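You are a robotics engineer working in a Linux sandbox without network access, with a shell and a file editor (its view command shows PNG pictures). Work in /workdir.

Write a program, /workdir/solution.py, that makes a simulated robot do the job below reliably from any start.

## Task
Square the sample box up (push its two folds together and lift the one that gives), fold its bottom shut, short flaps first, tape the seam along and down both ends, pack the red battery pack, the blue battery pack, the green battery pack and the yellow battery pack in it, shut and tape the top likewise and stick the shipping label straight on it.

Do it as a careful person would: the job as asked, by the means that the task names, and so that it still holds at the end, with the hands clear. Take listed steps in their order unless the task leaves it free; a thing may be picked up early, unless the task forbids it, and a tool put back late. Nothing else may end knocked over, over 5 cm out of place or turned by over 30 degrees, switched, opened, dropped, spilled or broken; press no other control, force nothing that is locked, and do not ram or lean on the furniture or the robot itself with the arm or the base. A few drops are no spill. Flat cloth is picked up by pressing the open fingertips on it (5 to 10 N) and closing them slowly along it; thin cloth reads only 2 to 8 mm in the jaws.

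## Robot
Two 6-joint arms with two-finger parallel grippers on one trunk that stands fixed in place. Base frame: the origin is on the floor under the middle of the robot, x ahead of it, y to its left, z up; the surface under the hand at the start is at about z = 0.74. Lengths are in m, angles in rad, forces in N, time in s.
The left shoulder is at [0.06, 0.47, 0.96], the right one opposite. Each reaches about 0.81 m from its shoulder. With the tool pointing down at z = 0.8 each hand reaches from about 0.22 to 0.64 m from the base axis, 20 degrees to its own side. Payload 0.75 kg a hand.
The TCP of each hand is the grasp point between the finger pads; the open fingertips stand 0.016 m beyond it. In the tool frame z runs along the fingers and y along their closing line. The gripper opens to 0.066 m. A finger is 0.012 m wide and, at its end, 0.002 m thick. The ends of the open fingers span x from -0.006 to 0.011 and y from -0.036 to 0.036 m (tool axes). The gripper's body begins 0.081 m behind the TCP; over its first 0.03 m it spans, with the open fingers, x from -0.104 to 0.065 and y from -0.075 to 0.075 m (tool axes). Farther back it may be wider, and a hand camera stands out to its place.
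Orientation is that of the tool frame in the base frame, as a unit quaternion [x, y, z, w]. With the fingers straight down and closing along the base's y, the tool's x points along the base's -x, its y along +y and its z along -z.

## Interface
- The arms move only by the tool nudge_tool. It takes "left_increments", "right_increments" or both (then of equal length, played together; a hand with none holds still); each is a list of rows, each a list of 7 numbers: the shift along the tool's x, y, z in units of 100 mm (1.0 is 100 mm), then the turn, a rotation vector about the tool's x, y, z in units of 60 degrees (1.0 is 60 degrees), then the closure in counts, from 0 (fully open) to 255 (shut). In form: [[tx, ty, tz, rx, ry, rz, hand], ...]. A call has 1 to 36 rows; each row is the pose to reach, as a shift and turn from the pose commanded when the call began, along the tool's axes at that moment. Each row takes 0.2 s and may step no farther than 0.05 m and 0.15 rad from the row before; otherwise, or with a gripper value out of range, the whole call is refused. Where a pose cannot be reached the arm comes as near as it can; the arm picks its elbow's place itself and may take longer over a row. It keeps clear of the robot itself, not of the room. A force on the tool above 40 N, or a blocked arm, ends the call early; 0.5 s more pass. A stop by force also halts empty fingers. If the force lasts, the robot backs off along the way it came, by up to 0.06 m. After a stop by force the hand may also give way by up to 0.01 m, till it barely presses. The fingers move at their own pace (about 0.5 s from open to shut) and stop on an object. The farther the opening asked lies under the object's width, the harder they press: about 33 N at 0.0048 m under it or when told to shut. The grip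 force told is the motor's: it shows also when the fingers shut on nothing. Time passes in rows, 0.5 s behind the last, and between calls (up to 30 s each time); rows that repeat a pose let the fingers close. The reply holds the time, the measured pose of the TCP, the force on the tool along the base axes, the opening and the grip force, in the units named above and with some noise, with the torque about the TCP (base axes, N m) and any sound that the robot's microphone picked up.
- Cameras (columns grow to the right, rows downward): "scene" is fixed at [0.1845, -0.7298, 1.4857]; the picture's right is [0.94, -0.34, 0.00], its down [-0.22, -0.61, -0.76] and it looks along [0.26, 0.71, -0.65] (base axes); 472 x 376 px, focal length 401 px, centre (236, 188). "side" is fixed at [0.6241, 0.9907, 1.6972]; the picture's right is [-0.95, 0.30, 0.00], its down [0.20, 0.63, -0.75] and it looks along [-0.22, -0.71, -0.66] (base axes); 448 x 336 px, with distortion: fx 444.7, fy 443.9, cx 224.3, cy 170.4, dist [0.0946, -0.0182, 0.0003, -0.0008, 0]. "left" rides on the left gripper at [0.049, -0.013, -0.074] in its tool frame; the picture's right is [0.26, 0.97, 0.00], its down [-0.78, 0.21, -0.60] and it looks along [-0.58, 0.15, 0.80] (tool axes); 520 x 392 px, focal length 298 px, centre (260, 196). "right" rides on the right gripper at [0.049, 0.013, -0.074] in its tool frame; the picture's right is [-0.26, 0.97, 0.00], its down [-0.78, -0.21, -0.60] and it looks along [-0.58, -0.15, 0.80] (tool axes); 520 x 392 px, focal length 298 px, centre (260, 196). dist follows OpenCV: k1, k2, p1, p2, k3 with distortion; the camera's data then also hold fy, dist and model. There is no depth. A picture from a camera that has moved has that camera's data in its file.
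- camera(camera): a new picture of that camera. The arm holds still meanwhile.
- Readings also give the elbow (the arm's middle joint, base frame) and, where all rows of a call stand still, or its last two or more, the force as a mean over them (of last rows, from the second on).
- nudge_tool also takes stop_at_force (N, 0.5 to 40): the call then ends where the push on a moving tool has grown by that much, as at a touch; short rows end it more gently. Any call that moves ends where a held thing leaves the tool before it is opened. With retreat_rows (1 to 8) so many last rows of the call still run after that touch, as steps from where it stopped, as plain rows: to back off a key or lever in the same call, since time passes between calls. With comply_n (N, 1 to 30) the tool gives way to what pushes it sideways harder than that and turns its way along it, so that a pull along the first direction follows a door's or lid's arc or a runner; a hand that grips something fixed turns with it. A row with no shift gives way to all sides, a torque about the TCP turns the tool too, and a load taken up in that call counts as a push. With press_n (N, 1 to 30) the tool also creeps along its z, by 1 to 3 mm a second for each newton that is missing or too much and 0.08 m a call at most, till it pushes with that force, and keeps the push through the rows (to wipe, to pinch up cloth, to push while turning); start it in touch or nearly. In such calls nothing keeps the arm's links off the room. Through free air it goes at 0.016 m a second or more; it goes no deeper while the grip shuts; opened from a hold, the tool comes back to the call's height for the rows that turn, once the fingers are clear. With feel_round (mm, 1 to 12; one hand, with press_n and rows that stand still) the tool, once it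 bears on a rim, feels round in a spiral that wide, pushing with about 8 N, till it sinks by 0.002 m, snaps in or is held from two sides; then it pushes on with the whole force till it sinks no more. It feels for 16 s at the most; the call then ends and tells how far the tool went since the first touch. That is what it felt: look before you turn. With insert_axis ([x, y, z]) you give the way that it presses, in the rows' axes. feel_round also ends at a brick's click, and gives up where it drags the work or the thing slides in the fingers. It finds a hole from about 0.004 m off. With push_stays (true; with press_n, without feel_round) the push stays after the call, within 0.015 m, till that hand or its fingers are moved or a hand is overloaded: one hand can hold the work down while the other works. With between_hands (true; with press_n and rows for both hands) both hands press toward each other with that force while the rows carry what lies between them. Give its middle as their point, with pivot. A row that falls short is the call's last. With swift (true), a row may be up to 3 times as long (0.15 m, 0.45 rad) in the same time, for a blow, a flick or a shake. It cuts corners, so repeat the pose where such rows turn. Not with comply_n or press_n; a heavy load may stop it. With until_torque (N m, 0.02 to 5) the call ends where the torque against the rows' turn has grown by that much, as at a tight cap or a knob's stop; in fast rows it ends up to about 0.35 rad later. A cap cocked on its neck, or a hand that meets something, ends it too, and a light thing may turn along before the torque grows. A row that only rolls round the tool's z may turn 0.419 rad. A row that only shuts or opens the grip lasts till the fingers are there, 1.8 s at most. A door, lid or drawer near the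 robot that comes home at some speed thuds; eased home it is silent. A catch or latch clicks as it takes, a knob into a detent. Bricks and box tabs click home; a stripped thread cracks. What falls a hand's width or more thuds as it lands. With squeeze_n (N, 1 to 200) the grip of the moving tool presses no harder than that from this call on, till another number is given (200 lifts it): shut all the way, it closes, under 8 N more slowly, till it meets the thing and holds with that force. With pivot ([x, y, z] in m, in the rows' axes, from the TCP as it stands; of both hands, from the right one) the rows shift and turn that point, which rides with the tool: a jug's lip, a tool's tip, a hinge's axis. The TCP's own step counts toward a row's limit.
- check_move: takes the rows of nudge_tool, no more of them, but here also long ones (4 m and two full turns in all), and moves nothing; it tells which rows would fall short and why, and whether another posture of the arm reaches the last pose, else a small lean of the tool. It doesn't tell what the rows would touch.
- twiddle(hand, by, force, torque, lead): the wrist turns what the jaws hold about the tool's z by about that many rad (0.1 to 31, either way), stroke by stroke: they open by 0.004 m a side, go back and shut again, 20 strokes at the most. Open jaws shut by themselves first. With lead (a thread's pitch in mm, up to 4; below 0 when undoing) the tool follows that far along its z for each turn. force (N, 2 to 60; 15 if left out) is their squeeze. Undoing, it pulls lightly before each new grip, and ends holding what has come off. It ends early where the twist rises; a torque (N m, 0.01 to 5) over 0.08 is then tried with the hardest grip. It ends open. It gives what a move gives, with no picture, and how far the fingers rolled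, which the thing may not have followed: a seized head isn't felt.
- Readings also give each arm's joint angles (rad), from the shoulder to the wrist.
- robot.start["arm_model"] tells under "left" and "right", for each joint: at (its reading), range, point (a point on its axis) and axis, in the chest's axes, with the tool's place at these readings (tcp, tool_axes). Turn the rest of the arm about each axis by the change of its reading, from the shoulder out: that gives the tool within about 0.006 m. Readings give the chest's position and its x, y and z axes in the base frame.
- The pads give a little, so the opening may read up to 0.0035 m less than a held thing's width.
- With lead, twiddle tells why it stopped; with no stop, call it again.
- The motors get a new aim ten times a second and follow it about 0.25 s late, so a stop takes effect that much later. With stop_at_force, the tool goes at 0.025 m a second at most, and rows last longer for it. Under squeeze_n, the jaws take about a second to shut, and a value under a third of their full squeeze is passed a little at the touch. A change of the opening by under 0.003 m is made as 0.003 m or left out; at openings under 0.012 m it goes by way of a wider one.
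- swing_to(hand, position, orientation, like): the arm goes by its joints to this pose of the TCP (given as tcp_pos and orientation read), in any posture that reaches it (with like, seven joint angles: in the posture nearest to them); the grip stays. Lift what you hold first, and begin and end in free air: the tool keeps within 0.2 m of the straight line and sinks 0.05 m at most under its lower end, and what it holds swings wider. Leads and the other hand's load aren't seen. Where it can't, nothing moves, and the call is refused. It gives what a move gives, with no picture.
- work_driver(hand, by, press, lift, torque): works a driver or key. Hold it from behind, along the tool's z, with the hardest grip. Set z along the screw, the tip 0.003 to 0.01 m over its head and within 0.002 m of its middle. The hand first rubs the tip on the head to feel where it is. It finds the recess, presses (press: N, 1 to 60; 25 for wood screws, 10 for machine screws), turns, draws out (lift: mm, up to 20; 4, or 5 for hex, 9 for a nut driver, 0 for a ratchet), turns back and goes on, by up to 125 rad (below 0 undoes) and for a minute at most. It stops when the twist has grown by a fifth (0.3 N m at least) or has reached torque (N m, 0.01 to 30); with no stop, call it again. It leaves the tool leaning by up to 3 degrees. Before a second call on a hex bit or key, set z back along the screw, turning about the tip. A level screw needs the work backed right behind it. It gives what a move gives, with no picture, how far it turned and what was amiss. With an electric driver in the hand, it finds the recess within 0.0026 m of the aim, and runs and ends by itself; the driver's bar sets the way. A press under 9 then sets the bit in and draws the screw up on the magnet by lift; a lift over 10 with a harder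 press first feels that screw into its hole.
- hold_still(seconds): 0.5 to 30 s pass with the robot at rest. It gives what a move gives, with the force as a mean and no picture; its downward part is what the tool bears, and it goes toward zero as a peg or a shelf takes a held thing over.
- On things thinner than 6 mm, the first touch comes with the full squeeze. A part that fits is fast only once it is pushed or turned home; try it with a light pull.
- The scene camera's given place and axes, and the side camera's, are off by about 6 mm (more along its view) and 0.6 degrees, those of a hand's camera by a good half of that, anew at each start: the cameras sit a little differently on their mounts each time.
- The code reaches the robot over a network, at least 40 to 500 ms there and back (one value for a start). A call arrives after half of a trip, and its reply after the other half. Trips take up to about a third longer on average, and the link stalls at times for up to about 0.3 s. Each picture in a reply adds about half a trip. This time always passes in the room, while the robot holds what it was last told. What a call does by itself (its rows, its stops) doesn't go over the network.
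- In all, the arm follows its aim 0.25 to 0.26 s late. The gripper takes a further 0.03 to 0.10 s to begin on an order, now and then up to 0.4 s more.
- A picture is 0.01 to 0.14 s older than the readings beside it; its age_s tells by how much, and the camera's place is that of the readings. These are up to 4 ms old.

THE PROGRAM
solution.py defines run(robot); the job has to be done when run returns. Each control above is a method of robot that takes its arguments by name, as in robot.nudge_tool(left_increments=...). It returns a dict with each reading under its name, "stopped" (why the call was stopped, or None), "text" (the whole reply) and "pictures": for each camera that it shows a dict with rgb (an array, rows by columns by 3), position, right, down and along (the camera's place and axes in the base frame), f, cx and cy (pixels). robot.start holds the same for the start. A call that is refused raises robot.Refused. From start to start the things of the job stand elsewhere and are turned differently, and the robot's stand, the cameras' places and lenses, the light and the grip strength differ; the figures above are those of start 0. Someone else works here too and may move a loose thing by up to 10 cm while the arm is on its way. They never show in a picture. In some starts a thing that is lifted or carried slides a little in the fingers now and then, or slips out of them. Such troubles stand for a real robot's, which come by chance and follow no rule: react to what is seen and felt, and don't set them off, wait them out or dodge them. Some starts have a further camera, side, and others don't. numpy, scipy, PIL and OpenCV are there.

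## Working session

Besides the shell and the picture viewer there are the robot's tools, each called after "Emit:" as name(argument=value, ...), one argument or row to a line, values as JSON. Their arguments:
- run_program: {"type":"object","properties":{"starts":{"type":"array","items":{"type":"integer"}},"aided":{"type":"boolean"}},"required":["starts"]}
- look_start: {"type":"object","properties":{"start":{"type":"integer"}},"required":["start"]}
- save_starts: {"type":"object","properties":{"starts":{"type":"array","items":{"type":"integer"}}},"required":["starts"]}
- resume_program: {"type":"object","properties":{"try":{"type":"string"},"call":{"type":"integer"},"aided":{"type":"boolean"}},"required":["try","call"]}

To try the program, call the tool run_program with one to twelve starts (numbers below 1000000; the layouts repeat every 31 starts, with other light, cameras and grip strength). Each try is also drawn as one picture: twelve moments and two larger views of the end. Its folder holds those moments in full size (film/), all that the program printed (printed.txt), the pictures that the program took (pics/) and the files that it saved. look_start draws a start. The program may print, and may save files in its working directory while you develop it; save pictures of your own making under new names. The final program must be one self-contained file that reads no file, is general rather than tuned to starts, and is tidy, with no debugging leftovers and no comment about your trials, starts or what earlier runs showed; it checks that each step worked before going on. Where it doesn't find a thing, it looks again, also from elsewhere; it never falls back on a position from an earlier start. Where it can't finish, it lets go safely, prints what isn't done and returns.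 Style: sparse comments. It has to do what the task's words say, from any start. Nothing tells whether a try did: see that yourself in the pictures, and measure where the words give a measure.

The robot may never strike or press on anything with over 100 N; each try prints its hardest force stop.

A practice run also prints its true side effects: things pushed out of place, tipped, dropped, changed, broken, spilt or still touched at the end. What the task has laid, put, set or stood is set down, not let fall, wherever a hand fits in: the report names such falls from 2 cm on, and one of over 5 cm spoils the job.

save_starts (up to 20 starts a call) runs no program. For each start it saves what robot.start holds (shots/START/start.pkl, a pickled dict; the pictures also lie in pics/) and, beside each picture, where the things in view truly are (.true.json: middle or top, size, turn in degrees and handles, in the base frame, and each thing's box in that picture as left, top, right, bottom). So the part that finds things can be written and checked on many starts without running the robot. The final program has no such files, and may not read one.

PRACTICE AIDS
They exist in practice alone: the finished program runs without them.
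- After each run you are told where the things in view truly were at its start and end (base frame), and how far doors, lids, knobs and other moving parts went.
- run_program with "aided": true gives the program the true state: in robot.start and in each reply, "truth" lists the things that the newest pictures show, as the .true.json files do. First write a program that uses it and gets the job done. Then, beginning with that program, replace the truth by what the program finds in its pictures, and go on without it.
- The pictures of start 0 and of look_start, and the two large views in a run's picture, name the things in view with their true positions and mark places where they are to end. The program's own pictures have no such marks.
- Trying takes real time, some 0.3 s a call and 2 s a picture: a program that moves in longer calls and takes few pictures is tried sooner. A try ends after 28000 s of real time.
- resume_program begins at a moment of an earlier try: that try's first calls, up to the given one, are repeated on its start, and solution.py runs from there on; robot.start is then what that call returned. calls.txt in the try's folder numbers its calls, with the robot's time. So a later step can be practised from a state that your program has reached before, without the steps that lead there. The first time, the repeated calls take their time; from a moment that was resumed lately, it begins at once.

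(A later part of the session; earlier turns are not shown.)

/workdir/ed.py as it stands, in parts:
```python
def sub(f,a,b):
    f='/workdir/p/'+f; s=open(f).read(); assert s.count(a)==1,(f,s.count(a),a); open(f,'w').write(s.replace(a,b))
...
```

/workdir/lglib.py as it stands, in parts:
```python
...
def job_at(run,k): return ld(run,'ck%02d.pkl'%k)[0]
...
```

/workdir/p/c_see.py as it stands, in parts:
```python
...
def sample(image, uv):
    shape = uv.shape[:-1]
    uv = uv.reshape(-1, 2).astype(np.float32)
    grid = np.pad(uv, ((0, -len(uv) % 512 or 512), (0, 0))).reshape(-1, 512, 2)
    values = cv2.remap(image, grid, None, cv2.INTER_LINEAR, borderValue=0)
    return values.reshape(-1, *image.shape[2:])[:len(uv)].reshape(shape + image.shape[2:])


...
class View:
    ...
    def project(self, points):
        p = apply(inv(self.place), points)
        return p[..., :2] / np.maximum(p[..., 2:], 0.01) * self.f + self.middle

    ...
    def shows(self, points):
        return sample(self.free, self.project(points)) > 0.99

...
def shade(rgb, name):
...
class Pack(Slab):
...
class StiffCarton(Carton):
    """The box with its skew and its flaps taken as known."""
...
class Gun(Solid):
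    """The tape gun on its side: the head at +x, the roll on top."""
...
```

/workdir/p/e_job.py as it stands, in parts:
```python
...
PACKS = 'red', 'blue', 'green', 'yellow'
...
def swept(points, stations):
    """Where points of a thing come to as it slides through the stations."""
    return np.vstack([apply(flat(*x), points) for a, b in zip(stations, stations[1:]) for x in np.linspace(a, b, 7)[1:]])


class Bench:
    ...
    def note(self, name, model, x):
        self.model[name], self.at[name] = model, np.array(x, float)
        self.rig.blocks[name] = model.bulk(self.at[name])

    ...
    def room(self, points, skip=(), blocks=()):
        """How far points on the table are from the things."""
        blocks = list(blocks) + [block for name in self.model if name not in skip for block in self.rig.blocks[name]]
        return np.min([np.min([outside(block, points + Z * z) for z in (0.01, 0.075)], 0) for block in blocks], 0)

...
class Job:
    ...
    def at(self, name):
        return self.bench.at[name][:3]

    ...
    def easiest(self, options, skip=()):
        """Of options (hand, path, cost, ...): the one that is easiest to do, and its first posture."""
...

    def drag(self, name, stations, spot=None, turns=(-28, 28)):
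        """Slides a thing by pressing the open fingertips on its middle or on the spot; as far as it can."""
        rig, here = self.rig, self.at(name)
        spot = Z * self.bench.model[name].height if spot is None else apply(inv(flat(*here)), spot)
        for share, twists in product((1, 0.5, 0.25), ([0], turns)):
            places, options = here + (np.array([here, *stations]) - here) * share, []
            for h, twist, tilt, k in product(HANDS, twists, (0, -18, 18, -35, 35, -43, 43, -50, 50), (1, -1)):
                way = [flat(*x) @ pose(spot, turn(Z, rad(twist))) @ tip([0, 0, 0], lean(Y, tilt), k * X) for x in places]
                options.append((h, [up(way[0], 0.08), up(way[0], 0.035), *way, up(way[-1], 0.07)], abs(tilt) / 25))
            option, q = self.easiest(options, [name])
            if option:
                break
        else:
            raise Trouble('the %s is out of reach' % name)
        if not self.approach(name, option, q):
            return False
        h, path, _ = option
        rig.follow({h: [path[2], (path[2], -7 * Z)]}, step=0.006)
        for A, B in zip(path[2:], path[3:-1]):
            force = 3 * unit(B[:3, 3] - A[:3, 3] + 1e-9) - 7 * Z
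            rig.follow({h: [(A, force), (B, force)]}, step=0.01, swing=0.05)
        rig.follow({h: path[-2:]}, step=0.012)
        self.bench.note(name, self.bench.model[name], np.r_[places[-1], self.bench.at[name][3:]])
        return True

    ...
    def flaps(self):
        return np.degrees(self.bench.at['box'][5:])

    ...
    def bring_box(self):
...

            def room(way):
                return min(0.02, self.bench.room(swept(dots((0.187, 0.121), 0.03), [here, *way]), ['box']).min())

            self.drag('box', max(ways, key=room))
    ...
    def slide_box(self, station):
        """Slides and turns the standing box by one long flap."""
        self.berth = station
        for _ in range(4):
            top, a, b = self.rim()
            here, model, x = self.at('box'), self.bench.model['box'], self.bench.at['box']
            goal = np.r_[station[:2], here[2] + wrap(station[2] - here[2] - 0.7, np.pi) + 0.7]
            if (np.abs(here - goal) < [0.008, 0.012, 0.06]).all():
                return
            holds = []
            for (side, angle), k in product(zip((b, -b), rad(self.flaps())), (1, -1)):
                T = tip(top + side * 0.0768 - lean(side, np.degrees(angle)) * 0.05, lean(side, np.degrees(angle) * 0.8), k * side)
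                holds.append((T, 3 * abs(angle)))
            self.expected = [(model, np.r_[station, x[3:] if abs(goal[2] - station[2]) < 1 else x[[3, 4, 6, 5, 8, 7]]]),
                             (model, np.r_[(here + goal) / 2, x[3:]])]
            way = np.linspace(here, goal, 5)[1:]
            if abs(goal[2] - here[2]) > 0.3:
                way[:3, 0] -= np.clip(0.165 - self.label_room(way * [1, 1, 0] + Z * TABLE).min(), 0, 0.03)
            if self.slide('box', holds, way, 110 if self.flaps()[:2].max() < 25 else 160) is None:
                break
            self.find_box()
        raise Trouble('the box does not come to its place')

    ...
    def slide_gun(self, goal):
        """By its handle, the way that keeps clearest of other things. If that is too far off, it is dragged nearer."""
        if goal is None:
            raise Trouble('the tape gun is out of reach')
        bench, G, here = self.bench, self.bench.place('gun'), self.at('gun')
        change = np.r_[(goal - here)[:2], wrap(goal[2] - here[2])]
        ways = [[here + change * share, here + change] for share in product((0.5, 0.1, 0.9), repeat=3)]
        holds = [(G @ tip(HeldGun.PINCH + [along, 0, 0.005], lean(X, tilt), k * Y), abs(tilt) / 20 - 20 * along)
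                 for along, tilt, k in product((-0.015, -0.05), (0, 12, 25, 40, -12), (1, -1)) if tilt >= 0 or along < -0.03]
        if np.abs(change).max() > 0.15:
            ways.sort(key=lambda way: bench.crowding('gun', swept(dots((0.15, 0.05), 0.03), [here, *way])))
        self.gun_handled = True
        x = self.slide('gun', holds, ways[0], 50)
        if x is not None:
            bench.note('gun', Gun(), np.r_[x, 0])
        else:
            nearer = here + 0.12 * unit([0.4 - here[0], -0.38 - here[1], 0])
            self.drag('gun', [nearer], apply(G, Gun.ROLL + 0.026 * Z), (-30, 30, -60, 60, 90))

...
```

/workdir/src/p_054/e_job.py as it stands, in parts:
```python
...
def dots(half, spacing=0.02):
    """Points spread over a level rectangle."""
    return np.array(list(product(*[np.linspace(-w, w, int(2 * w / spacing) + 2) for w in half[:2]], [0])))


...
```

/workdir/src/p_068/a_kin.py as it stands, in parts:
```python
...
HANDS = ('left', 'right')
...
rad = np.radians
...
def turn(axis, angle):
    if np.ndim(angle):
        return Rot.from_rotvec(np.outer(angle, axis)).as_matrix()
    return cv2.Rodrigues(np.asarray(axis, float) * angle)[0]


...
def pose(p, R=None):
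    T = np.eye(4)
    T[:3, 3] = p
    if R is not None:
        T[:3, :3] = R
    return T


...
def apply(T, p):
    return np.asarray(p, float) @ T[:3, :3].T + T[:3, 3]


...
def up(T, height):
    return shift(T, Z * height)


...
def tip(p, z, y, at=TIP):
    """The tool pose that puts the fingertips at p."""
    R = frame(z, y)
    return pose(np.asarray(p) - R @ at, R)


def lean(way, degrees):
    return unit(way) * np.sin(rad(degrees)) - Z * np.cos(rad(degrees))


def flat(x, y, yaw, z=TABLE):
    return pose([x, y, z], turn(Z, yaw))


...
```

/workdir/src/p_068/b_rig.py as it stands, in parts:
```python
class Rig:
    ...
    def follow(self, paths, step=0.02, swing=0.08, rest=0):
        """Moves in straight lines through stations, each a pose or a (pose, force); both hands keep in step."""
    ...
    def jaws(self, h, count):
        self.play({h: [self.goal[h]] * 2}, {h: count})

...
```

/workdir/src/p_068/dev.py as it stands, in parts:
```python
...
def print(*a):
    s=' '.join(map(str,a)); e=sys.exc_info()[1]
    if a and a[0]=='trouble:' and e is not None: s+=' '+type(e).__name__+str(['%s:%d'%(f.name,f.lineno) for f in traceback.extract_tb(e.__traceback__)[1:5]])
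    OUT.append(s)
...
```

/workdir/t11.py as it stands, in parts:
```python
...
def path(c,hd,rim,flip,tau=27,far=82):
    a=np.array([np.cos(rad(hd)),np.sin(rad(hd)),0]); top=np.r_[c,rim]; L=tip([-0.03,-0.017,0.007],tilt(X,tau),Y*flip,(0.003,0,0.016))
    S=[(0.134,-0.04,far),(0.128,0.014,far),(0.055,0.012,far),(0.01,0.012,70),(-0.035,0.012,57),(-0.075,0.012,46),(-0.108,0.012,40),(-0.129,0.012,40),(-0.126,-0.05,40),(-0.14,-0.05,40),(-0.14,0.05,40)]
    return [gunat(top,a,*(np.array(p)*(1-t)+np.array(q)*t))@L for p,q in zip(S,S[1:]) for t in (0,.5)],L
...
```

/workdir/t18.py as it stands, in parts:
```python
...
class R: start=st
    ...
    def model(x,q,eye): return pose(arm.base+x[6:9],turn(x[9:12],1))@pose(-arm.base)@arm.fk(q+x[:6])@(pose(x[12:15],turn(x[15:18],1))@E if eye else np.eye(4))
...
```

```bash
cd /workdir; cat > t71.py <<'E'
exec(open('lglib.py').read())
job=job_at('068_start176',3); self=job
for x in ([0.6476,-0.0537,56],[0.6476,-0.0537,35],[0.6476,-0.0537,120],[0.66,-0.04,56],[0.67,-0.08,10],[0.68,-0.1,90],[0.65,0,60]):
    job.bench.note('green',Pack('green'),[x[0],x[1],rad(x[2]),0]); here=job.at('green'); spot=Z*0.02
    places=np.array([here,here+[-0.03,0.01,0]]); out=[]
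    for twist in (0,-28,28,-45,45,-60,60,-75,75,90):
        options=[]
        for h,tilt,k in product(HANDS,(0,-18,18,-35,35,-43,43,-50,50,-57,57),(1,-1)):
            way = [flat(*x) @ pose(spot, turn(Z, rad(twist))) @ tip([0, 0, 0], lean(Y, tilt), k * X) for x in places]
            options.append((h, [up(way[0], 0.08), up(way[0], 0.035), *way, up(way[-1], 0.07)], abs(tilt) / 25,tilt))
        o,q=job.easiest(options,['green'])
        if o: out.append((twist,o[0][0],o[3]))
    print(x,out)
E
timeout 500 python3 t71.py 2>&1 | tail -40
```

```text
[0.6476, -0.0537, 56] [(45, 'r', -57), (60, 'r', -43), (75, 'r', -43), (90, 'r', -50)]
[0.6476, -0.0537, 35] [(-75, 'r', 50), (75, 'r', -43), (90, 'r', -43)]
[0.6476, -0.0537, 120] [(0, 'r', -43), (28, 'r', -57)]
[0.66, -0.04, 56] [(60, 'r', -57), (75, 'r', -57)]
[0.67, -0.08, 10] [(-60, 'r', 43), (-75, 'r', 43), (90, 'r', -57)]
[0.68, -0.1, 90] [(28, 'r', -43), (45, 'r', -57)]
[0.65, 0, 60] []
```

```bash
cd /workdir; cat > e.py <<'E'
from ed import *
f='e_job.py'
sub(f,"def drag(self, name, stations, spot=None, turns=(-28, 28)):","def drag(self, name, stations, spot=None):")
sub(f,"product((1, 0.5, 0.25), ([0], turns)):","product((1, 0.5, 0.25), ([0], (-28, 28), (-75, -60, -45, 45, 60, 75, 90))):")
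sub(f,"(0, -18, 18, -35, 35, -43, 43, -50, 50), (1, -1)):","(0, -18, 18, -35, 35, -43, 43, -50, 50, -57, 57), (1, -1)):")
sub(f,"up(way[-1], 0.07)], abs(tilt) / 25))","up(way[-1], 0.07)], abs(tilt) / 25, twist))")
sub(f,"""        h, path, _ = option
        rig.follow({h: [path[2], (path[2], -7 * Z)]}, step=0.006)
""","""        h, path, _, twist = option
        if name in PACKS and abs(twist) > 30:
            rig.jaws(h, 128)
        rig.follow({h: [path[2], (path[2], -7 * Z)]}, step=0.006)
""")
sub(f,"apply(G, Gun.ROLL + 0.026 * Z), (-30, 30, -60, 60, 90))","apply(G, Gun.ROLL + 0.026 * Z))")
sub(f,"""            def room(way):
                return min(0.02, self.bench.room(swept(dots((0.187, 0.121), 0.03), [here, *way]), ['box']).min())
""","""            def room(way):
                """The box may turn less than the fingers do."""
                points = [swept(dots((0.187, 0.121), 0.03), here + (np.array([here, *way]) - here) * [1, 1, k]) for k in (1, 0.3)]
                return sum(min(0.02, self.bench.room(P, ['box']).min()) for P in points)
""")
E
python3 e.py; (timeout 400 python3 -u dry.py 21 10 2 > v/d1.txt 2>&1 & timeout 400 python3 -u dry.py 7 11 15 > v/d2.txt 2>&1; wait); cat v/d1.txt v/d2.txt | cut -c1-200
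```

```text
#### layout 21
  packs [('r', 0.31, 0.32, 0, 2), ('b', 0.31, 0.32, 0, 1), ('g', 0.57, -0.22, 90, 1), ('y', 0.33, 0.21, 90, 1)]
5 stand the box bottom up 1s [('tb:60 tip_box:682', 'l', 'platform -0.006'), ('tb:60 tip_box:684', 'l', 'platform -0.005')] 
  22 s cpu, 1039 s robot, box [ 0.365 -0.015  0.035]
#### layout 10
  packs [('r', 0.3, 0.23, 0, 4), ('b', 0.3, 0.23, 0, 3), ('g', 0.3, 0.23, 0, 2), ('y', 0.3, 0.23, 0, 1)]
   tip upright 1 dy -0.06
  28 s cpu, 1115 s robot, box [0.365 0.015 0.035]
#### layout 2
  packs [('r', 0.35, 0.37, 0, 1), ('b', 0.35, 0.27, 31, 1), ('g', 0.39, 0.21, 30, 1), ('y', 0.52, 0.19, -9, 1)]
  24 s cpu, 949 s robot, box [ 0.365 -0.015  0.035]
#### layout 7
  packs [('r', 0.28, 0.29, 90, 2), ('b', 0.28, 0.29, 90, 1), ('g', 0.34, 0.22, 90, 2), ('y', 0.34, 0.22, -90, 1)]
   tip upright 1 dy -0.06
  23 s cpu, 1046 s robot, box [ 0.365 -0.015  0.035]
#### layout 11
  packs [('r', 0.28, 0.29, 90, 2), ('b', 0.32, 0.19, 10, 1), ('g', 0.28, 0.29, -90, 1), ('y', 0.56, -0.2, 90, 1)]
  22 s cpu, 993 s robot, box [ 0.365 -0.015  0.035]
#### layout 15
  packs [('r', 0.33, 0.24, 90, 4), ('b', 0.33, 0.24, -90, 3), ('g', 0.33, 0.24, -90, 2), ('y', 0.33, 0.24, 90, 1)]
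   tip upright 1 dy -0.06
  30 s cpu, 1051 s robot, box [ 0.365 -0.015  0.035]
  File "/workdir/e.py", line 17
    ""","""            def room(way):
        ^^^^^^^^^^^^^^^^^^^^^^^^^^^^^
SyntaxError: invalid syntax. Perhaps you forgot a comma?
```

```bash
cd /workdir; python3 - <<'E'
s=open('e.py').read()
s=s.replace('''                """The box may turn less than the fingers do."""\n''','''                # the box may turn less than the fingers do\n''')
open('e.py','w').write(s)
E
python3 e.py && (timeout 400 python3 -u dry.py 21 10 2 > v/d1.txt 2>&1 & timeout 400 python3 -u dry.py 7 11 15 > v/d2.txt 2>&1; wait); cat v/d1.txt v/d2.txt | cut -c1-200; awk 'length>130' p/[a-e]_*.py | cut -c1-60
```

```text
#### layout 21
  packs [('r', 0.31, 0.32, 0, 2), ('b', 0.31, 0.32, 0, 1), ('g', 0.57, -0.22, 90, 1), ('y', 0.33, 0.21, 90, 1)]
5 stand the box bottom up 1s [('tb:60 tip_box:686', 'l', 'platform -0.006'), ('tb:60 tip_box:688', 'l', 'platform -0.005')] 
  35 s cpu, 1039 s robot, box [ 0.365 -0.015  0.035]
#### layout 10
  packs [('r', 0.3, 0.23, 0, 4), ('b', 0.3, 0.23, 0, 3), ('g', 0.3, 0.23, 0, 2), ('y', 0.3, 0.23, 0, 1)]
   tip upright 1 dy -0.06
  32 s cpu, 1115 s robot, box [0.365 0.015 0.035]
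#### layout 2
  packs [('r', 0.35, 0.37, 0, 1), ('b', 0.35, 0.27, 31, 1), ('g', 0.39, 0.21, 30, 1), ('y', 0.52, 0.19, -9, 1)]
  19 s cpu, 949 s robot, box [ 0.365 -0.015  0.035]
#### layout 7
  packs [('r', 0.28, 0.29, 90, 2), ('b', 0.28, 0.29, 90, 1), ('g', 0.34, 0.22, 90, 2), ('y', 0.34, 0.22, -90, 1)]
   tip upright 1 dy -0.06
  31 s cpu, 1046 s robot, box [ 0.365 -0.015  0.035]
#### layout 11
  packs [('r', 0.28, 0.29, 90, 2), ('b', 0.32, 0.19, 10, 1), ('g', 0.28, 0.29, -90, 1), ('y', 0.56, -0.2, 90, 1)]
  25 s cpu, 993 s robot, box [ 0.365 -0.015  0.035]
#### layout 15
  packs [('r', 0.33, 0.24, 90, 4), ('b', 0.33, 0.24, -90, 3), ('g', 0.33, 0.24, -90, 2), ('y', 0.33, 0.24, 90, 1)]
   tip upright 1 dy -0.06
  25 s cpu, 1051 s robot, box [ 0.365 -0.015  0.035]
    return np.concatenate([[]] + [sample(shade(v.rgb, name).
        return StiffCarton('upright', np.degrees(self.bench.
```

```bash
cd /workdir; cat p/a_kin.py; awk 'length>126 {print FILENAME": "FNR": "$0}' p/[a-e]_*.py
```

```text
"""Erects a flat sample box, tapes its bottom, packs four battery packs, tapes its top and labels it."""
from contextlib import suppress
from functools import partial
from itertools import combinations, product

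import cv2
import numpy as np
from scipy.optimize import least_squares
from scipy.spatial.distance import cdist
from scipy.spatial.transform import Rotation as Rot

HANDS = ('left', 'right')
SIDE = {'left': 1, 'right': -1}
OTHER = {'left': 'right', 'right': 'left'}
TABLE = 0.74
OPEN, SHUT = 0, 255
X, Y, Z = np.eye(3)
TIP = np.array([0.003, 0, 0.016])
rad = np.radians


class Trouble(Exception):
    pass


class FellShort(Trouble):
    pass


# ---------------------------------------------------------------- geometry

def unit(v):
    v = np.asarray(v, float)
    return v / np.linalg.norm(v, axis=-1, keepdims=True)


def turn(axis, angle):
    if np.ndim(angle):
        return Rot.from_rotvec(np.outer(angle, axis)).as_matrix()
    return cv2.Rodrigues(np.asarray(axis, float) * angle)[0]


def rotvec(R):
    return Rot.from_matrix(R).as_rotvec()


def pose(p, R=None):
    T = np.eye(4)
    T[:3, 3] = p
    if R is not None:
        T[:3, :3] = R
    return T


def inv(T):
    return pose(-T[:3, :3].T @ T[:3, 3], T[:3, :3].T)


def apply(T, p):
    return np.asarray(p, float) @ T[:3, :3].T + T[:3, 3]


def shift(T, v):
    return pose(T[:3, 3] + v, T[:3, :3])


def up(T, height):
    return shift(T, Z * height)


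def about(p, R):
    return pose(p - R @ p, R)


def frame(z, y):
    z = unit(z)
    y = unit(np.asarray(y, float) - z * np.dot(y, z))
    return np.column_stack([np.cross(y, z), y, z])


def tip(p, z, y, at=TIP):
    """The tool pose that puts the fingertips at p."""
    R = frame(z, y)
    return pose(np.asarray(p) - R @ at, R)


def lean(way, degrees):
    return unit(way) * np.sin(rad(degrees)) - Z * np.cos(rad(degrees))


def flat(x, y, yaw, z=TABLE):
    return pose([x, y, z], turn(Z, yaw))


def plan(T):
    return np.array([T[0, 3], T[1, 3], np.arctan2(T[1, 0], T[0, 0])])


def blend(A, B, t):
    w = rotvec(A[:3, :3].T @ B[:3, :3])
    return pose(A[:3, 3] * (1 - t) + B[:3, 3] * t, A[:3, :3] @ turn(w, t))


def gap(A, B):
    return np.array([np.linalg.norm(A[:3, 3] - B[:3, 3]), np.linalg.norm(rotvec(A[:3, :3].T @ B[:3, :3]))])


def wrap(a, period=2 * np.pi):
    return (a + period / 2) % period - period / 2


def dots(half, spacing=0.02):
    """Points spread over a level rectangle."""
    return np.array(list(product(*[np.linspace(-w, w, int(2 * w / spacing) + 2) for w in half[:2]], [0])))


def outside(block, points):
    """Signed distance of points from a block, given as its pose and half sizes."""
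    d = np.abs(apply(inv(block[0]), points)) - block[1]
    return np.linalg.norm(np.maximum(d, 0), axis=-1) + np.minimum(d.max(-1), 0)


def camera_pose(picture):
    return pose(picture['position'], frame(picture['along'], picture['down']))


FLIP = pose([0, 0, 0], turn(Z, np.pi))


# ---------------------------------------------------------------- arms

class Arm:
    """Waist, shoulder, elbow and a spherical wrist, with joint offsets, base error and the camera's place."""
    UPPER, CRANK, FORE, HAND = 0.30594, 0.1974, 0.30, 0.1998
    LOW = np.array([-3.054, -1.815, 0.32, -3.054, -1.832, -3.054])
    HIGH = np.array([3.054, 1.2217, 3.106, 3.054, 2.199, 3.054])
    STIFFNESS = np.array([72.0, 330, 220, 60, 65, 15])
    SAG = np.array([0, 0.0235, 0.025, 0.094, 0.07, 0])
    DRAG = np.array([0.0045, 0.0018, 0.006, 0.003, 0.0025, 0.005])
    LOADED_DRAG = np.array([0, 0.015, 0.007, 0.02, 0, 0])
    FINGER = np.array([[0.003, 0.002, 0.009, 0.007], [0.003, 0.007, -0.016, 0.015], [0.003, 0.012, -0.046, 0.022]])
    BODY = np.array([[0, -0.055, -0.087, 0.023], [0, 0.055, -0.087, 0.023], [0, 0, -0.095, 0.035],
                     [0.046, 0, -0.092, 0.025], [-0.05, 0, -0.11, 0.024], [-0.083, 0, -0.115, 0.023],
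                     [0, 0, -0.14, 0.04], [0, 0, -0.2, 0.045]])

    def __init__(self, hand):
        self.sign = -SIDE[hand]
        self.base = np.array([0.06, 0.47 * SIDE[hand], 0.96])
        self.offsets, self.mount, self.eye = np.zeros(6), np.eye(4), np.eye(4)
        self.point, self.free = TIP, 1
        self.carry()

    def carry(self, balls=(), weight=0.0, centre=TIP):
        self.cargo, self.weight, self.centre = np.reshape(balls, (-1, 4)), weight, centre

    def frames(self, q):
        q, s = q.T, self.sign
        R1 = turn(Z, s * q[0])
        elbow = self.base + (R1 @ turn(Y, q[1] + self.CRANK))[..., 2] * self.UPPER
        R3 = R1 @ turn(Y, q[1] + q[2])
        R4 = R3 @ turn(Z, s * q[3])
        return elbow, elbow + R3[..., 2] * self.FORE, R1, R3, R4, R4 @ turn(Y, q[4]) @ turn(Z, s * q[5])

    def fk(self, q):
        _, wrist, *_, R = self.frames(q)
        return pose(wrist + R[:, 2] * self.HAND, R)

    def joints(self, q):
        elbow, wrist, R1, R3, R4, R6 = self.frames(q)
        s = self.sign
        return (np.array([self.base, self.base, elbow, wrist, wrist, wrist]),
                np.array([s * Z, R1[:, 1], R1[:, 1], s * R3[:, 2], R4[:, 1], s * R6[:, 2]]))

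    def levers(self, q, point):
        """How a point on the tool moves with each joint."""
        points, axes = self.joints(q)
        return np.cross(axes, apply(self.fk(q), point) - points)

    def ik(self, T):
        s = self.sign
        w = T[:3, 3] - T[:3, 2] * self.HAND - self.base
        d = np.linalg.norm(w)
        if not 0.05 < d < self.UPPER + self.FORE - 1e-4:
            return []
        a = np.arccos((d * d + self.UPPER ** 2 - self.FORE ** 2) / (2 * d * self.UPPER))
        b = np.arccos((d * d + self.FORE ** 2 - self.UPPER ** 2) / (2 * d * self.FORE))
        yaw, slope = np.arctan2(w[1], w[0]), np.arctan2(np.hypot(w[0], w[1]), w[2])
        shoulder = slope - a - self.CRANK
        M = (turn(Z, yaw) @ turn(Y, slope + b)).T @ T[:3, :3]
        bend = np.arccos(np.clip(M[2, 2], -1, 1))
        return [np.array([s * yaw, shoulder, slope + b - shoulder, s * np.arctan2(k * M[1, 2], k * M[0, 2]),
                          k * bend, s * np.arctan2(k * M[2, 1], -k * M[2, 0])]) for k in (1, -1)]

    @staticmethod
    def nearest(postures, near):
        found = [near + wrap(q - near) for q in postures]
        return min(found, key=lambda q: np.abs(q - near).sum(), default=None)

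    def tool(self, q):
        return self.mount @ self.fk(q + self.offsets)

    def postures(self, T):
        return [wrap(q - self.offsets) for q in self.ik(inv(self.mount) @ T)]

    def margin(self, q):
        return min((q - self.LOW).min(), (self.HIGH - q).min())

    def track(self, q, poses):
        """The postures that lead from q through the poses, or None."""
        out = []
        for T in poses:
            q = self.nearest(self.postures(T), q)
            if q is None or self.margin(q) < 0:
                return None
            out.append(q)
        return np.array(out)

    def moved(self, q, by):
        """The posture with the fingertips moved and the wrist's joints left as they are."""
        q = q.copy()
        goal = apply(self.tool(q), TIP) + by
        for _ in range(6):
            q[:3] += np.linalg.solve(self.levers(q + self.offsets, TIP)[:3].T, goal - apply(self.tool(q), TIP))
        return q

    def lead(self, q, heading, force):
        """How far the command must lie ahead of the soft joints, for weight, friction and a force to be exerted."""
        points, axes = self.joints(q)
        weight = self.levers(q, -0.11 * Z)[:, 2]
        for mass, k in ((0.6, 2), (0.4, 3)):
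            weight[:k] += mass * np.cross(axes, points[k] - points)[:k, 2]
        torque = self.levers(q, self.point) @ force + self.levers(q, self.centre)[:, 2] * self.weight
        return weight * self.SAG + heading * (self.DRAG + np.abs(weight) * self.LOADED_DRAG) + torque / self.STIFFNESS

    def balls(self, Q, width, fingers=True):
        """Centres and radii of balls that cover the arm and its load, for each posture."""
        elbow, wrist, *_, R = self.frames(np.atleast_2d(Q) + self.offsets)
        finger = self.FINGER + [0, width / 2, 0, 0]
        hand = np.vstack([finger, finger * [1, -1, 1, 1], self.cargo, self.BODY]) if fingers else self.BODY
        t = np.linspace(0, 0.8, 5)[:, None]
        centres = np.concatenate([wrist[:, None] + (hand[:, :3] + Z * self.HAND) @ R.transpose(0, 2, 1),
                                  elbow[:, None] + (wrist - elbow)[:, None] * t], 1)
        return apply(self.mount, centres), np.r_[hand[:, 3], np.full(5, 0.042)]

    def own_room(self, Q):
        """How far the load is from the arm's own shoulder and upper arm, for each posture."""
        elbow, wrist, *_, R = self.frames(np.atleast_2d(Q) + self.offsets)
        load = wrist[:, None] + (self.cargo[:, :3] + Z * self.HAND) @ R.transpose(0, 2, 1)
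        limb = self.base + (elbow - self.base)[:, None] * np.linspace(-0.2, 1, 7)[:, None]
        d = np.linalg.norm(load[:, :, None] - limb[:, None], axis=-1).min(-1) - self.cargo[:, 3] - 0.09
        return d.min(1, initial=1)
p/c_see.py: 153:     return np.concatenate([[]] + [sample(shade(v.rgb, name).astype(np.float32), v.project(points))[v.shows(points)] for v in views])
p/c_see.py: 428:     FEET = np.array([[x + r * np.cos(a), y + r * np.sin(a), 0.029 + k * z] for a in np.arange(24) * np.pi / 12 for k in (1, -1)
p/e_job.py: 204:         """Grips a thing over T at the height, slides it to where there is room and tips it over its edge, half to the left."""
p/e_job.py: 539:                 points = [swept(dots((0.187, 0.121), 0.03), here + (np.array([here, *way]) - here) * [1, 1, k]) for k in (1, 0.3)]
p/e_job.py: 745:                 T = tip(top + side * 0.0768 - lean(side, np.degrees(angle)) * 0.05, lean(side, np.degrees(angle) * 0.8), k * side)
p/e_job.py: 996:         return StiffCarton('upright', np.degrees(self.bench.model['box'].other_end)), np.r_[self.bench.at['box'][:5], [np.pi / 2] * 4]
```

```bash
cd /workdir; sed -n 1,280p p/c_see.py
```

```text
# ---------------------------------------------------------------- pictures

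def sample(image, uv):
    shape = uv.shape[:-1]
    uv = uv.reshape(-1, 2).astype(np.float32)
    grid = np.pad(uv, ((0, -len(uv) % 512 or 512), (0, 0))).reshape(-1, 512, 2)
    values = cv2.remap(image, grid, None, cv2.INTER_LINEAR, borderValue=0)
    return values.reshape(-1, *image.shape[2:])[:len(uv)].reshape(shape + image.shape[2:])


def strokes(lines, spacing=0.005):
    """Points along straight lines, and their directions."""
    points, ways = [], []
    for a, b in np.asarray(lines, float):
        n = max(2, int(np.linalg.norm(b - a) / spacing))
        points.append(a + np.outer((np.arange(n) + 0.5) / n, b - a))
        ways.append(np.tile(unit(b - a), (n, 1)))
    return np.vstack(points), np.vstack(ways)


class View:
    def __init__(self, picture, place):
        self.picture, self.rgb = picture, np.asarray(picture['rgb'], np.uint8)
        self.f, self.middle = picture['f'], np.array([picture['cx'], picture['cy']]) - 0.5
        self.place = place
        self.free = np.ones(self.rgb.shape[:2], np.float32)
        self.free[[0, -1]] = self.free[:, [0, -1]] = 0
        self.reliefs = {}
        tone = np.log(cv2.GaussianBlur(self.rgb.astype(np.float32), (0, 0), 0.7) + 12)
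        self.tone = tone - 0.45 * tone.mean(2, keepdims=True)

    def project(self, points):
        p = apply(inv(self.place), points)
        return p[..., :2] / np.maximum(p[..., 2:], 0.01) * self.f + self.middle

    def rays(self, uv):
        return unit(np.c_[(uv - self.middle) / self.f, np.ones(len(uv))]) @ self.place[:3, :3].T

    def ground(self, uv, height):
        rays = self.rays(uv)
        return self.place[:3, 3] + rays * ((height - self.place[2, 3]) / np.minimum(rays[:, 2], -1e-3))[:, None]

    def shows(self, points):
        return sample(self.free, self.project(points)) > 0.99

    def relief(self, blur):
        """Edge strength for six directions of the edge's normal."""
        if blur not in self.reliefs:
            dx, dy = (cv2.Sobel(self.tone, -1, *k) / 4 for k in ((1, 0), (0, 1)))
            self.reliefs[blur] = []
            for a in np.arange(6) * np.pi / 6:
                across, along = (np.linalg.norm(dx * np.cos(b) + dy * np.sin(b), axis=2) for b in (a, a + np.pi / 2))
                layer = (np.clip((across - along - 0.02) / 0.1, 0, 1) * self.free * 255).astype(np.uint8)
                self.reliefs[blur].append(cv2.GaussianBlur(cv2.dilate(layer, np.ones((blur, blur))), (0, 0), blur / 2))
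        return self.reliefs[blur]

    def support(self, model, x, offsets, blur):
        """How well the edges in the picture bear the model out, for each of several shifts."""
        points, ways = model.lines(x)
        k = np.flatnonzero(model.visible(x, points, self))
        normal = self.normals(points[k], ways[k])[1]
        bins = np.round(np.arctan2(normal[:, 1], normal[:, 0]) * 6 / np.pi).astype(int) % 6
        score = np.zeros(len(offsets))
        for b in set(bins):
            uv = self.project(points[k][bins == b] + offsets[:, None])
            score += (sample(self.relief(blur)[b], uv) / 255 - 0.25 * sample(self.free, uv)).sum(1)
        return score

    def normals(self, points, ways):
        uv = self.project(points)
        along = unit(self.project(points + 1e-3 * ways) - uv + 1e-9)
        return uv, along[..., ::-1] * [-1, 1]

    def edges(self, points, ways, reach):
        """For points on lines: the nearest strong edge across the line, the line's normal and the edge's weight."""
        uv, normal = self.normals(points, ways)
        s = np.arange(-reach - 1.5, reach + 1.6, 0.5)
        across = uv[:, None] + normal[:, None] * s[:, None]
        profile = sum(sample(self.tone, across + k * normal[:, None, ::-1] * [1, -1]) for k in (-1.5, 0, 1.5)) / 3
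        slope = np.linalg.norm(profile[:, 4:] - profile[:, :-4], axis=-1)
        slope[sample(self.free, across).min(1) < 0.99] = 0
        left, here, right, s = slope[:, :-2], slope[:, 1:-1], slope[:, 2:], s[3:-3]
        merit = np.sqrt(here) * np.exp(-0.5 * (s / reach) ** 2) * (here > left) * (here >= right)
        k = np.arange(len(uv)), merit.argmax(1)
        fine = 0.25 * (right[k] - left[k]) / np.maximum(2 * here[k] - left[k] - right[k], 1e-6)
        weight = np.clip((here[k] - 0.03) / 0.09, 0, 1) * (merit[k] > 0)
        return uv + normal * (s[k[1]] + np.clip(fine, -0.5, 0.5))[:, None], normal, weight


def snap(views, model, x, spread, reaches=(5, 3, 2, 2)):
    """Fits the parameters of a model to the edges in the views; also gives the share of its lines that were found."""
    guess = x = np.array(x, float)
    for reach in reaches:
        points, ways = model.lines(x)
        found = []
        for view in views:
            k = np.flatnonzero(model.visible(x, points, view) & view.shows(points))
            if len(k):
                found.append((view, k, *view.edges(points[k], ways[k], reach)))
        if sum(len(e[1]) for e in found) < 12:
            return x, 0.0

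        def misses(x):
            points = model.lines(x)[0]
            return np.concatenate([((v.project(points[k]) - uv) * n).sum(1) for v, k, uv, n, _ in found])

        weight = np.concatenate([e[4] for e in found])
        for _ in range(4):
            e = misses(x)
            J = np.column_stack([(misses(x + d) - e) / 0.01 for d in np.diag(spread) * 0.01])
            w = weight / (1 + (e / (0.3 * reach)) ** 2) / reach
            x = x - spread * np.linalg.solve(J.T * w @ J + np.eye(len(x)), J.T * w @ e + (x - guess) / spread)
    return x, float(np.mean(weight * (np.abs(misses(x)) < 1)))


def search(views, model, x, span, twist):
    """Fits a model whose place on the table is known only roughly."""
    x = np.array(x, float)
    step = 0.004 if span < 0.05 else 0.008
    offsets = np.array(list(product(*[np.arange(-span, span + 1e-6, step)] * 2, [0])))
    turns = np.arange(-twist, twist + 1e-6, step * 8)
    score = np.array([sum(v.support(model, x + np.eye(len(x))[2] * a, offsets, 3 if span < 0.05 else 6) for v in views)
                      for a in turns])
    fits = []
    for _ in range(3):
        i, j = np.unravel_index(score.argmax(), score.shape)
        fits.append(snap(views, model, x + np.r_[offsets[j, :2], turns[i], np.zeros(len(x) - 3)], model.spread,
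                         (7, 5, 3, 2, 2)))
        score[np.ix_(np.abs(turns - turns[i]) < 0.07, np.linalg.norm(offsets - offsets[j], axis=1) < 0.009)] = -1e9
    return max(fits, key=lambda fit: fit[1])


def ground_map(height, step, low=(0.15, -0.85), high=(0.8, 0.6)):
    x, y = np.meshgrid(np.arange(low[0], high[0], step), np.arange(low[1], high[1], step), indexing='ij')
    return np.stack([x, y, np.full_like(x, height)], -1)


def shade(rgb, name):
    r, g, b = np.moveaxis(np.log(cv2.GaussianBlur(rgb.astype(np.float32), (0, 0), 0.8) + 6), -1, 0)
    rg, gb = r - g, g - b
    brown = (rg > 0.12) & (rg < 0.5) & (gb > 0.12) & (gb < 0.66) & (r > 3.7)
    if name == 'card':
        return brown * np.clip((r - np.median(r[brown]) if brown.any() else 0) * 1.5 + 0.5, 0, 1)
    return {'red': (rg > 0.58) & (gb < np.maximum(0.3, 0.42 * rg)), 'blue': (rg < -0.22) & (gb < -0.24), 'brown': brown,
            'green': (rg < -0.22) & (gb > 0.15), 'yellow': (gb > 0.85) & (rg < 0.42) & (gb > 2.6 * rg),
            'white': (np.abs(rg - 0.03) < 0.12) & (np.abs(gb - 0.06) < 0.14) & (g > 4.95)}[name]


def shaded(views, name, points):
    """Whether the points have the shade, wherever the views show them."""
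    return np.concatenate([[]] + [sample(shade(v.rgb, name).astype(np.float32), v.project(points))[v.shows(points)] for v in views])


def top_view(views, name, height, step):
    """How much of a shade the views show at each place of a level plane, and whether any of them shows it."""
    grid = ground_map(height, step)
    total, count = np.zeros((2, *grid.shape[:2]), np.float32)
    for view in views:
        uv = view.project(grid)
        rays = grid - view.place[:3, 3]
        weight = sample(view.free, uv) * (unit(rays)[..., 2] ** 4 * (rays[..., 2] < 0))
        total += weight * sample(shade(view.rgb, name).astype(np.float32), uv)
        count += weight
    return grid, total / np.maximum(count, 1e-6), count > 0.02


def spots(views, model, x, span, step=0.003):
    """The two places near x where the model's shape shows best in its shade."""
    grid, field, seen = top_view(views, model.shade, TABLE + model.height, step)
    field = np.where(seen, field, 0.3 if model.shade == 'card' else 0).astype(np.float32)
    n = int(model.radius / step) + 6
    local = np.stack(np.meshgrid(*[np.arange(-n, n + 1) * step] * 2, indexing='ij'), -1)
    turns, scores, found = x[2] + np.arange(-model.twist, model.twist, 0.07), [], []
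    for a in turns:
        inside = model.shape(local @ turn(Z, a)[:2, :2]).astype(np.float32)
        ring = cv2.dilate(inside, np.ones((9, 9))) - inside
        scores.append(cv2.filter2D(field, -1, inside / inside.sum() - ring / ring.sum(), borderType=cv2.BORDER_CONSTANT))
    score = np.where(np.linalg.norm(grid[..., :2] - x[:2], axis=-1) < span, np.max(scores, 0), -1)
    for _ in range(2):
        k = np.unravel_index(score.argmax(), score.shape)
        found.append(np.r_[grid[k][:2], turns[np.argmax([layer[k] for layer in scores])], x[3:]])
        score[np.linalg.norm(grid - grid[k], axis=-1) < 0.04] = -1
    return found


# ---------------------------------------------------------------- things

def hidden(points, eye, blocks):
    behind = np.zeros(len(points), bool)
    for T, half in blocks:
        p = apply(inv(T), points)
        d = apply(inv(T), eye) - p + 1e-9
        t = (np.multiply.outer([[-1], [1]], np.maximum(np.asarray(half) - 2e-4, 0)) - p) / d
        behind |= t.min(0).max(1).clip(1e-4) < t.max(0).min(1).clip(None, 1)
    return behind


class Solid:
    """A thing made of blocks, outlined by their silhouettes. Parameters: x, y, yaw and an error of height."""
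    spread = np.array([0.01, 0.01, 0.1, 0.001])
    shade, enough, glimpse, play, stray, rims = None, 0.5, 0.34, 0.006, 0.14, {}

    @classmethod
    def rim(cls, half):
        key = tuple(half)
        if key not in cls.rims:
            rows = []
            for k, s, t in product(range(3), (1, -1), (1, -1)):
                way, a, b = np.roll(np.eye(3), -k, 0) * [[1], [s], [t]]
                if half[k] > 0.004:
                    points, ways = strokes([[(a + b - way) * half, (a + b + way) * half]], 0.007)
                    rows.append(np.stack([points, ways, ways * 0 + a, ways * 0 + b]))
            cls.rims[key] = np.concatenate(rows, 1)
        return cls.rims[key]

    @staticmethod
    def placed(T, edges):
        """Edges are given by points, their directions and the normals of the two faces that meet there."""
        return edges @ T[:3, :3].T + np.outer([1, 0, 0, 0], T[:3, 3])[:, None]

    def outline(self, x):
        return np.concatenate([self.placed(T, self.rim(half)) for T, half in self.blocks(x)], 1)

    def lines(self, x):
        return self.outline(x)[:2]

    def visible(self, x, points, view):
        eye = view.place[:3, 3]
        facing = (self.outline(x)[2:] * (eye - points)).sum(-1) > 0
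        return (facing[0] != facing[1]) & ~hidden(points, eye, self.blocks(x))

    def bulk(self, x):
        return self.blocks(x)

    def likeness(self, views, x):
        """Whether the top of the first block shows enough of the shade."""
        if self.shade in (None, 'card'):
            return 1.0
        T, half = self.blocks(x)[0]
        shown = shaded(views, self.shade, apply(T, (dots((0.9, 0.9), 0.25) + Z) * half))
        return min(1.0, shown.sum() / max(len(shown), 20) / 0.45)

    def refine(self, views, x):
        x, share = search(views, self, x, 0.012, 0.065)
        return x, share * self.likeness(views, x)

    def fit(self, views, x, span):
        """The parameters, and a score up to 1."""
        if span < 0.02:
            return self.refine(views, x)
        guesses = spots(views, self, x, span) if self.shade else [search(views, self, x, 0.12, min(4 * span, 1))[0]]
        return max((self.refine(views, guess) for guess in guesses), key=lambda fit: fit[1])


class Slab(Solid):
    """A level block of one shade whose top is at the given height."""
    twist = np.pi / 2

    def __init__(self, shade, size, height):
        self.shade, self.half, self.height = shade, np.array(size) / 2, height
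        self.radius = np.linalg.norm(self.half)

    def shape(self, p):
        return (np.abs(p) < self.half[:2]).all(-1)

    def place(self, x):
        return flat(*x[:3], TABLE + self.height - self.half[2] + x[3])

    def blocks(self, x):
        return [(self.place(x), self.half)]


class Pack(Slab):
    THICK = 0.02

    def __init__(self, colour, height=THICK):
        super().__init__(colour, (0.108, 0.051, self.THICK), height)
```

```bash
cd /workdir; cat > e.py <<'E'
from ed import *
f='e_job.py'
sub('c_see.py',"""    return np.concatenate([[]] + [sample(shade(v.rgb, name).astype(np.float32), v.project(points))[v.shows(points)] for v in views])
""","""    found = [sample(shade(v.rgb, name).astype(np.float32), v.project(points))[v.shows(points)] for v in views]
    return np.concatenate([[], *found])
""")
sub(f,"""        return StiffCarton('upright', np.degrees(self.bench.model['box'].other_end)), np.r_[self.bench.at['box'][:5], [np.pi / 2] * 4]
""","""        model = StiffCarton('upright', np.degrees(self.bench.model['box'].other_end))
        return model, np.r_[self.bench.at['box'][:5], [np.pi / 2] * 4]
""")
sub(f,"""                # the box may turn less than the fingers do
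                points = [swept(dots((0.187, 0.121), 0.03), here + (np.array([here, *way]) - here) * [1, 1, k]) for k in (1, 0.3)]
                return sum(min(0.02, self.bench.room(P, ['box']).min()) for P in points)
""","""                change = np.array([here, *way]) - here  # the box may turn less than the fingers do
                sweeps = [swept(dots((0.187, 0.121), 0.03), here + change * [1, 1, k]) for k in (1, 0.3)]
                return sum(min(0.02, self.bench.room(points, ['box']).min()) for points in sweeps)
""")
sub(f,"""            for (side, angle), k in product(zip((b, -b), rad(self.flaps())), (1, -1)):
                T = tip(top + side * 0.0768 - lean(side, np.degrees(angle)) * 0.05, lean(side, np.degrees(angle) * 0.8), k * side)
                holds.append((T, 3 * abs(angle)))
""","""            for (side, angle), k in product(zip((b, -b), self.flaps()), (1, -1)):
                T = tip(top + side * 0.0768 - lean(side, angle) * 0.05, lean(side, angle * 0.8), k * side)
                holds.append((T, 3 * rad(abs(angle))))
""")
E
python3 e.py && (timeout 400 python3 -u dry.py 21 > v/d1.txt 2>&1 & timeout 400 python3 -u dry.py 18 > v/d2.txt 2>&1; wait); cat v/d1.txt v/d2.txt | cut -c1-200; ./mkf.sh; python3 -m pyflakes solution.py 2>&1 | head; cp -r p src/p_070; wc -l solution.py
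```

```text
#### layout 21
  packs [('r', 0.31, 0.32, 0, 2), ('b', 0.31, 0.32, 0, 1), ('g', 0.57, -0.22, 90, 1), ('y', 0.33, 0.21, 90, 1)]
5 stand the box bottom up 1s [('tb:60 tip_box:686', 'l', 'platform -0.006'), ('tb:60 tip_box:688', 'l', 'platform -0.005')] 
  26 s cpu, 1039 s robot, box [ 0.365 -0.015  0.035]
#### layout 18
  packs [('r', 0.31, 0.27, 0, 2), ('b', 0.32, 0.19, 0, 1), ('g', 0.56, -0.2, 90, 1), ('y', 0.31, 0.27, 0, 1)]
  24 s cpu, 1005 s robot, box [ 0.365 -0.025  0.035]
python3.13: No module named pyflakes
2381 solution.py
```

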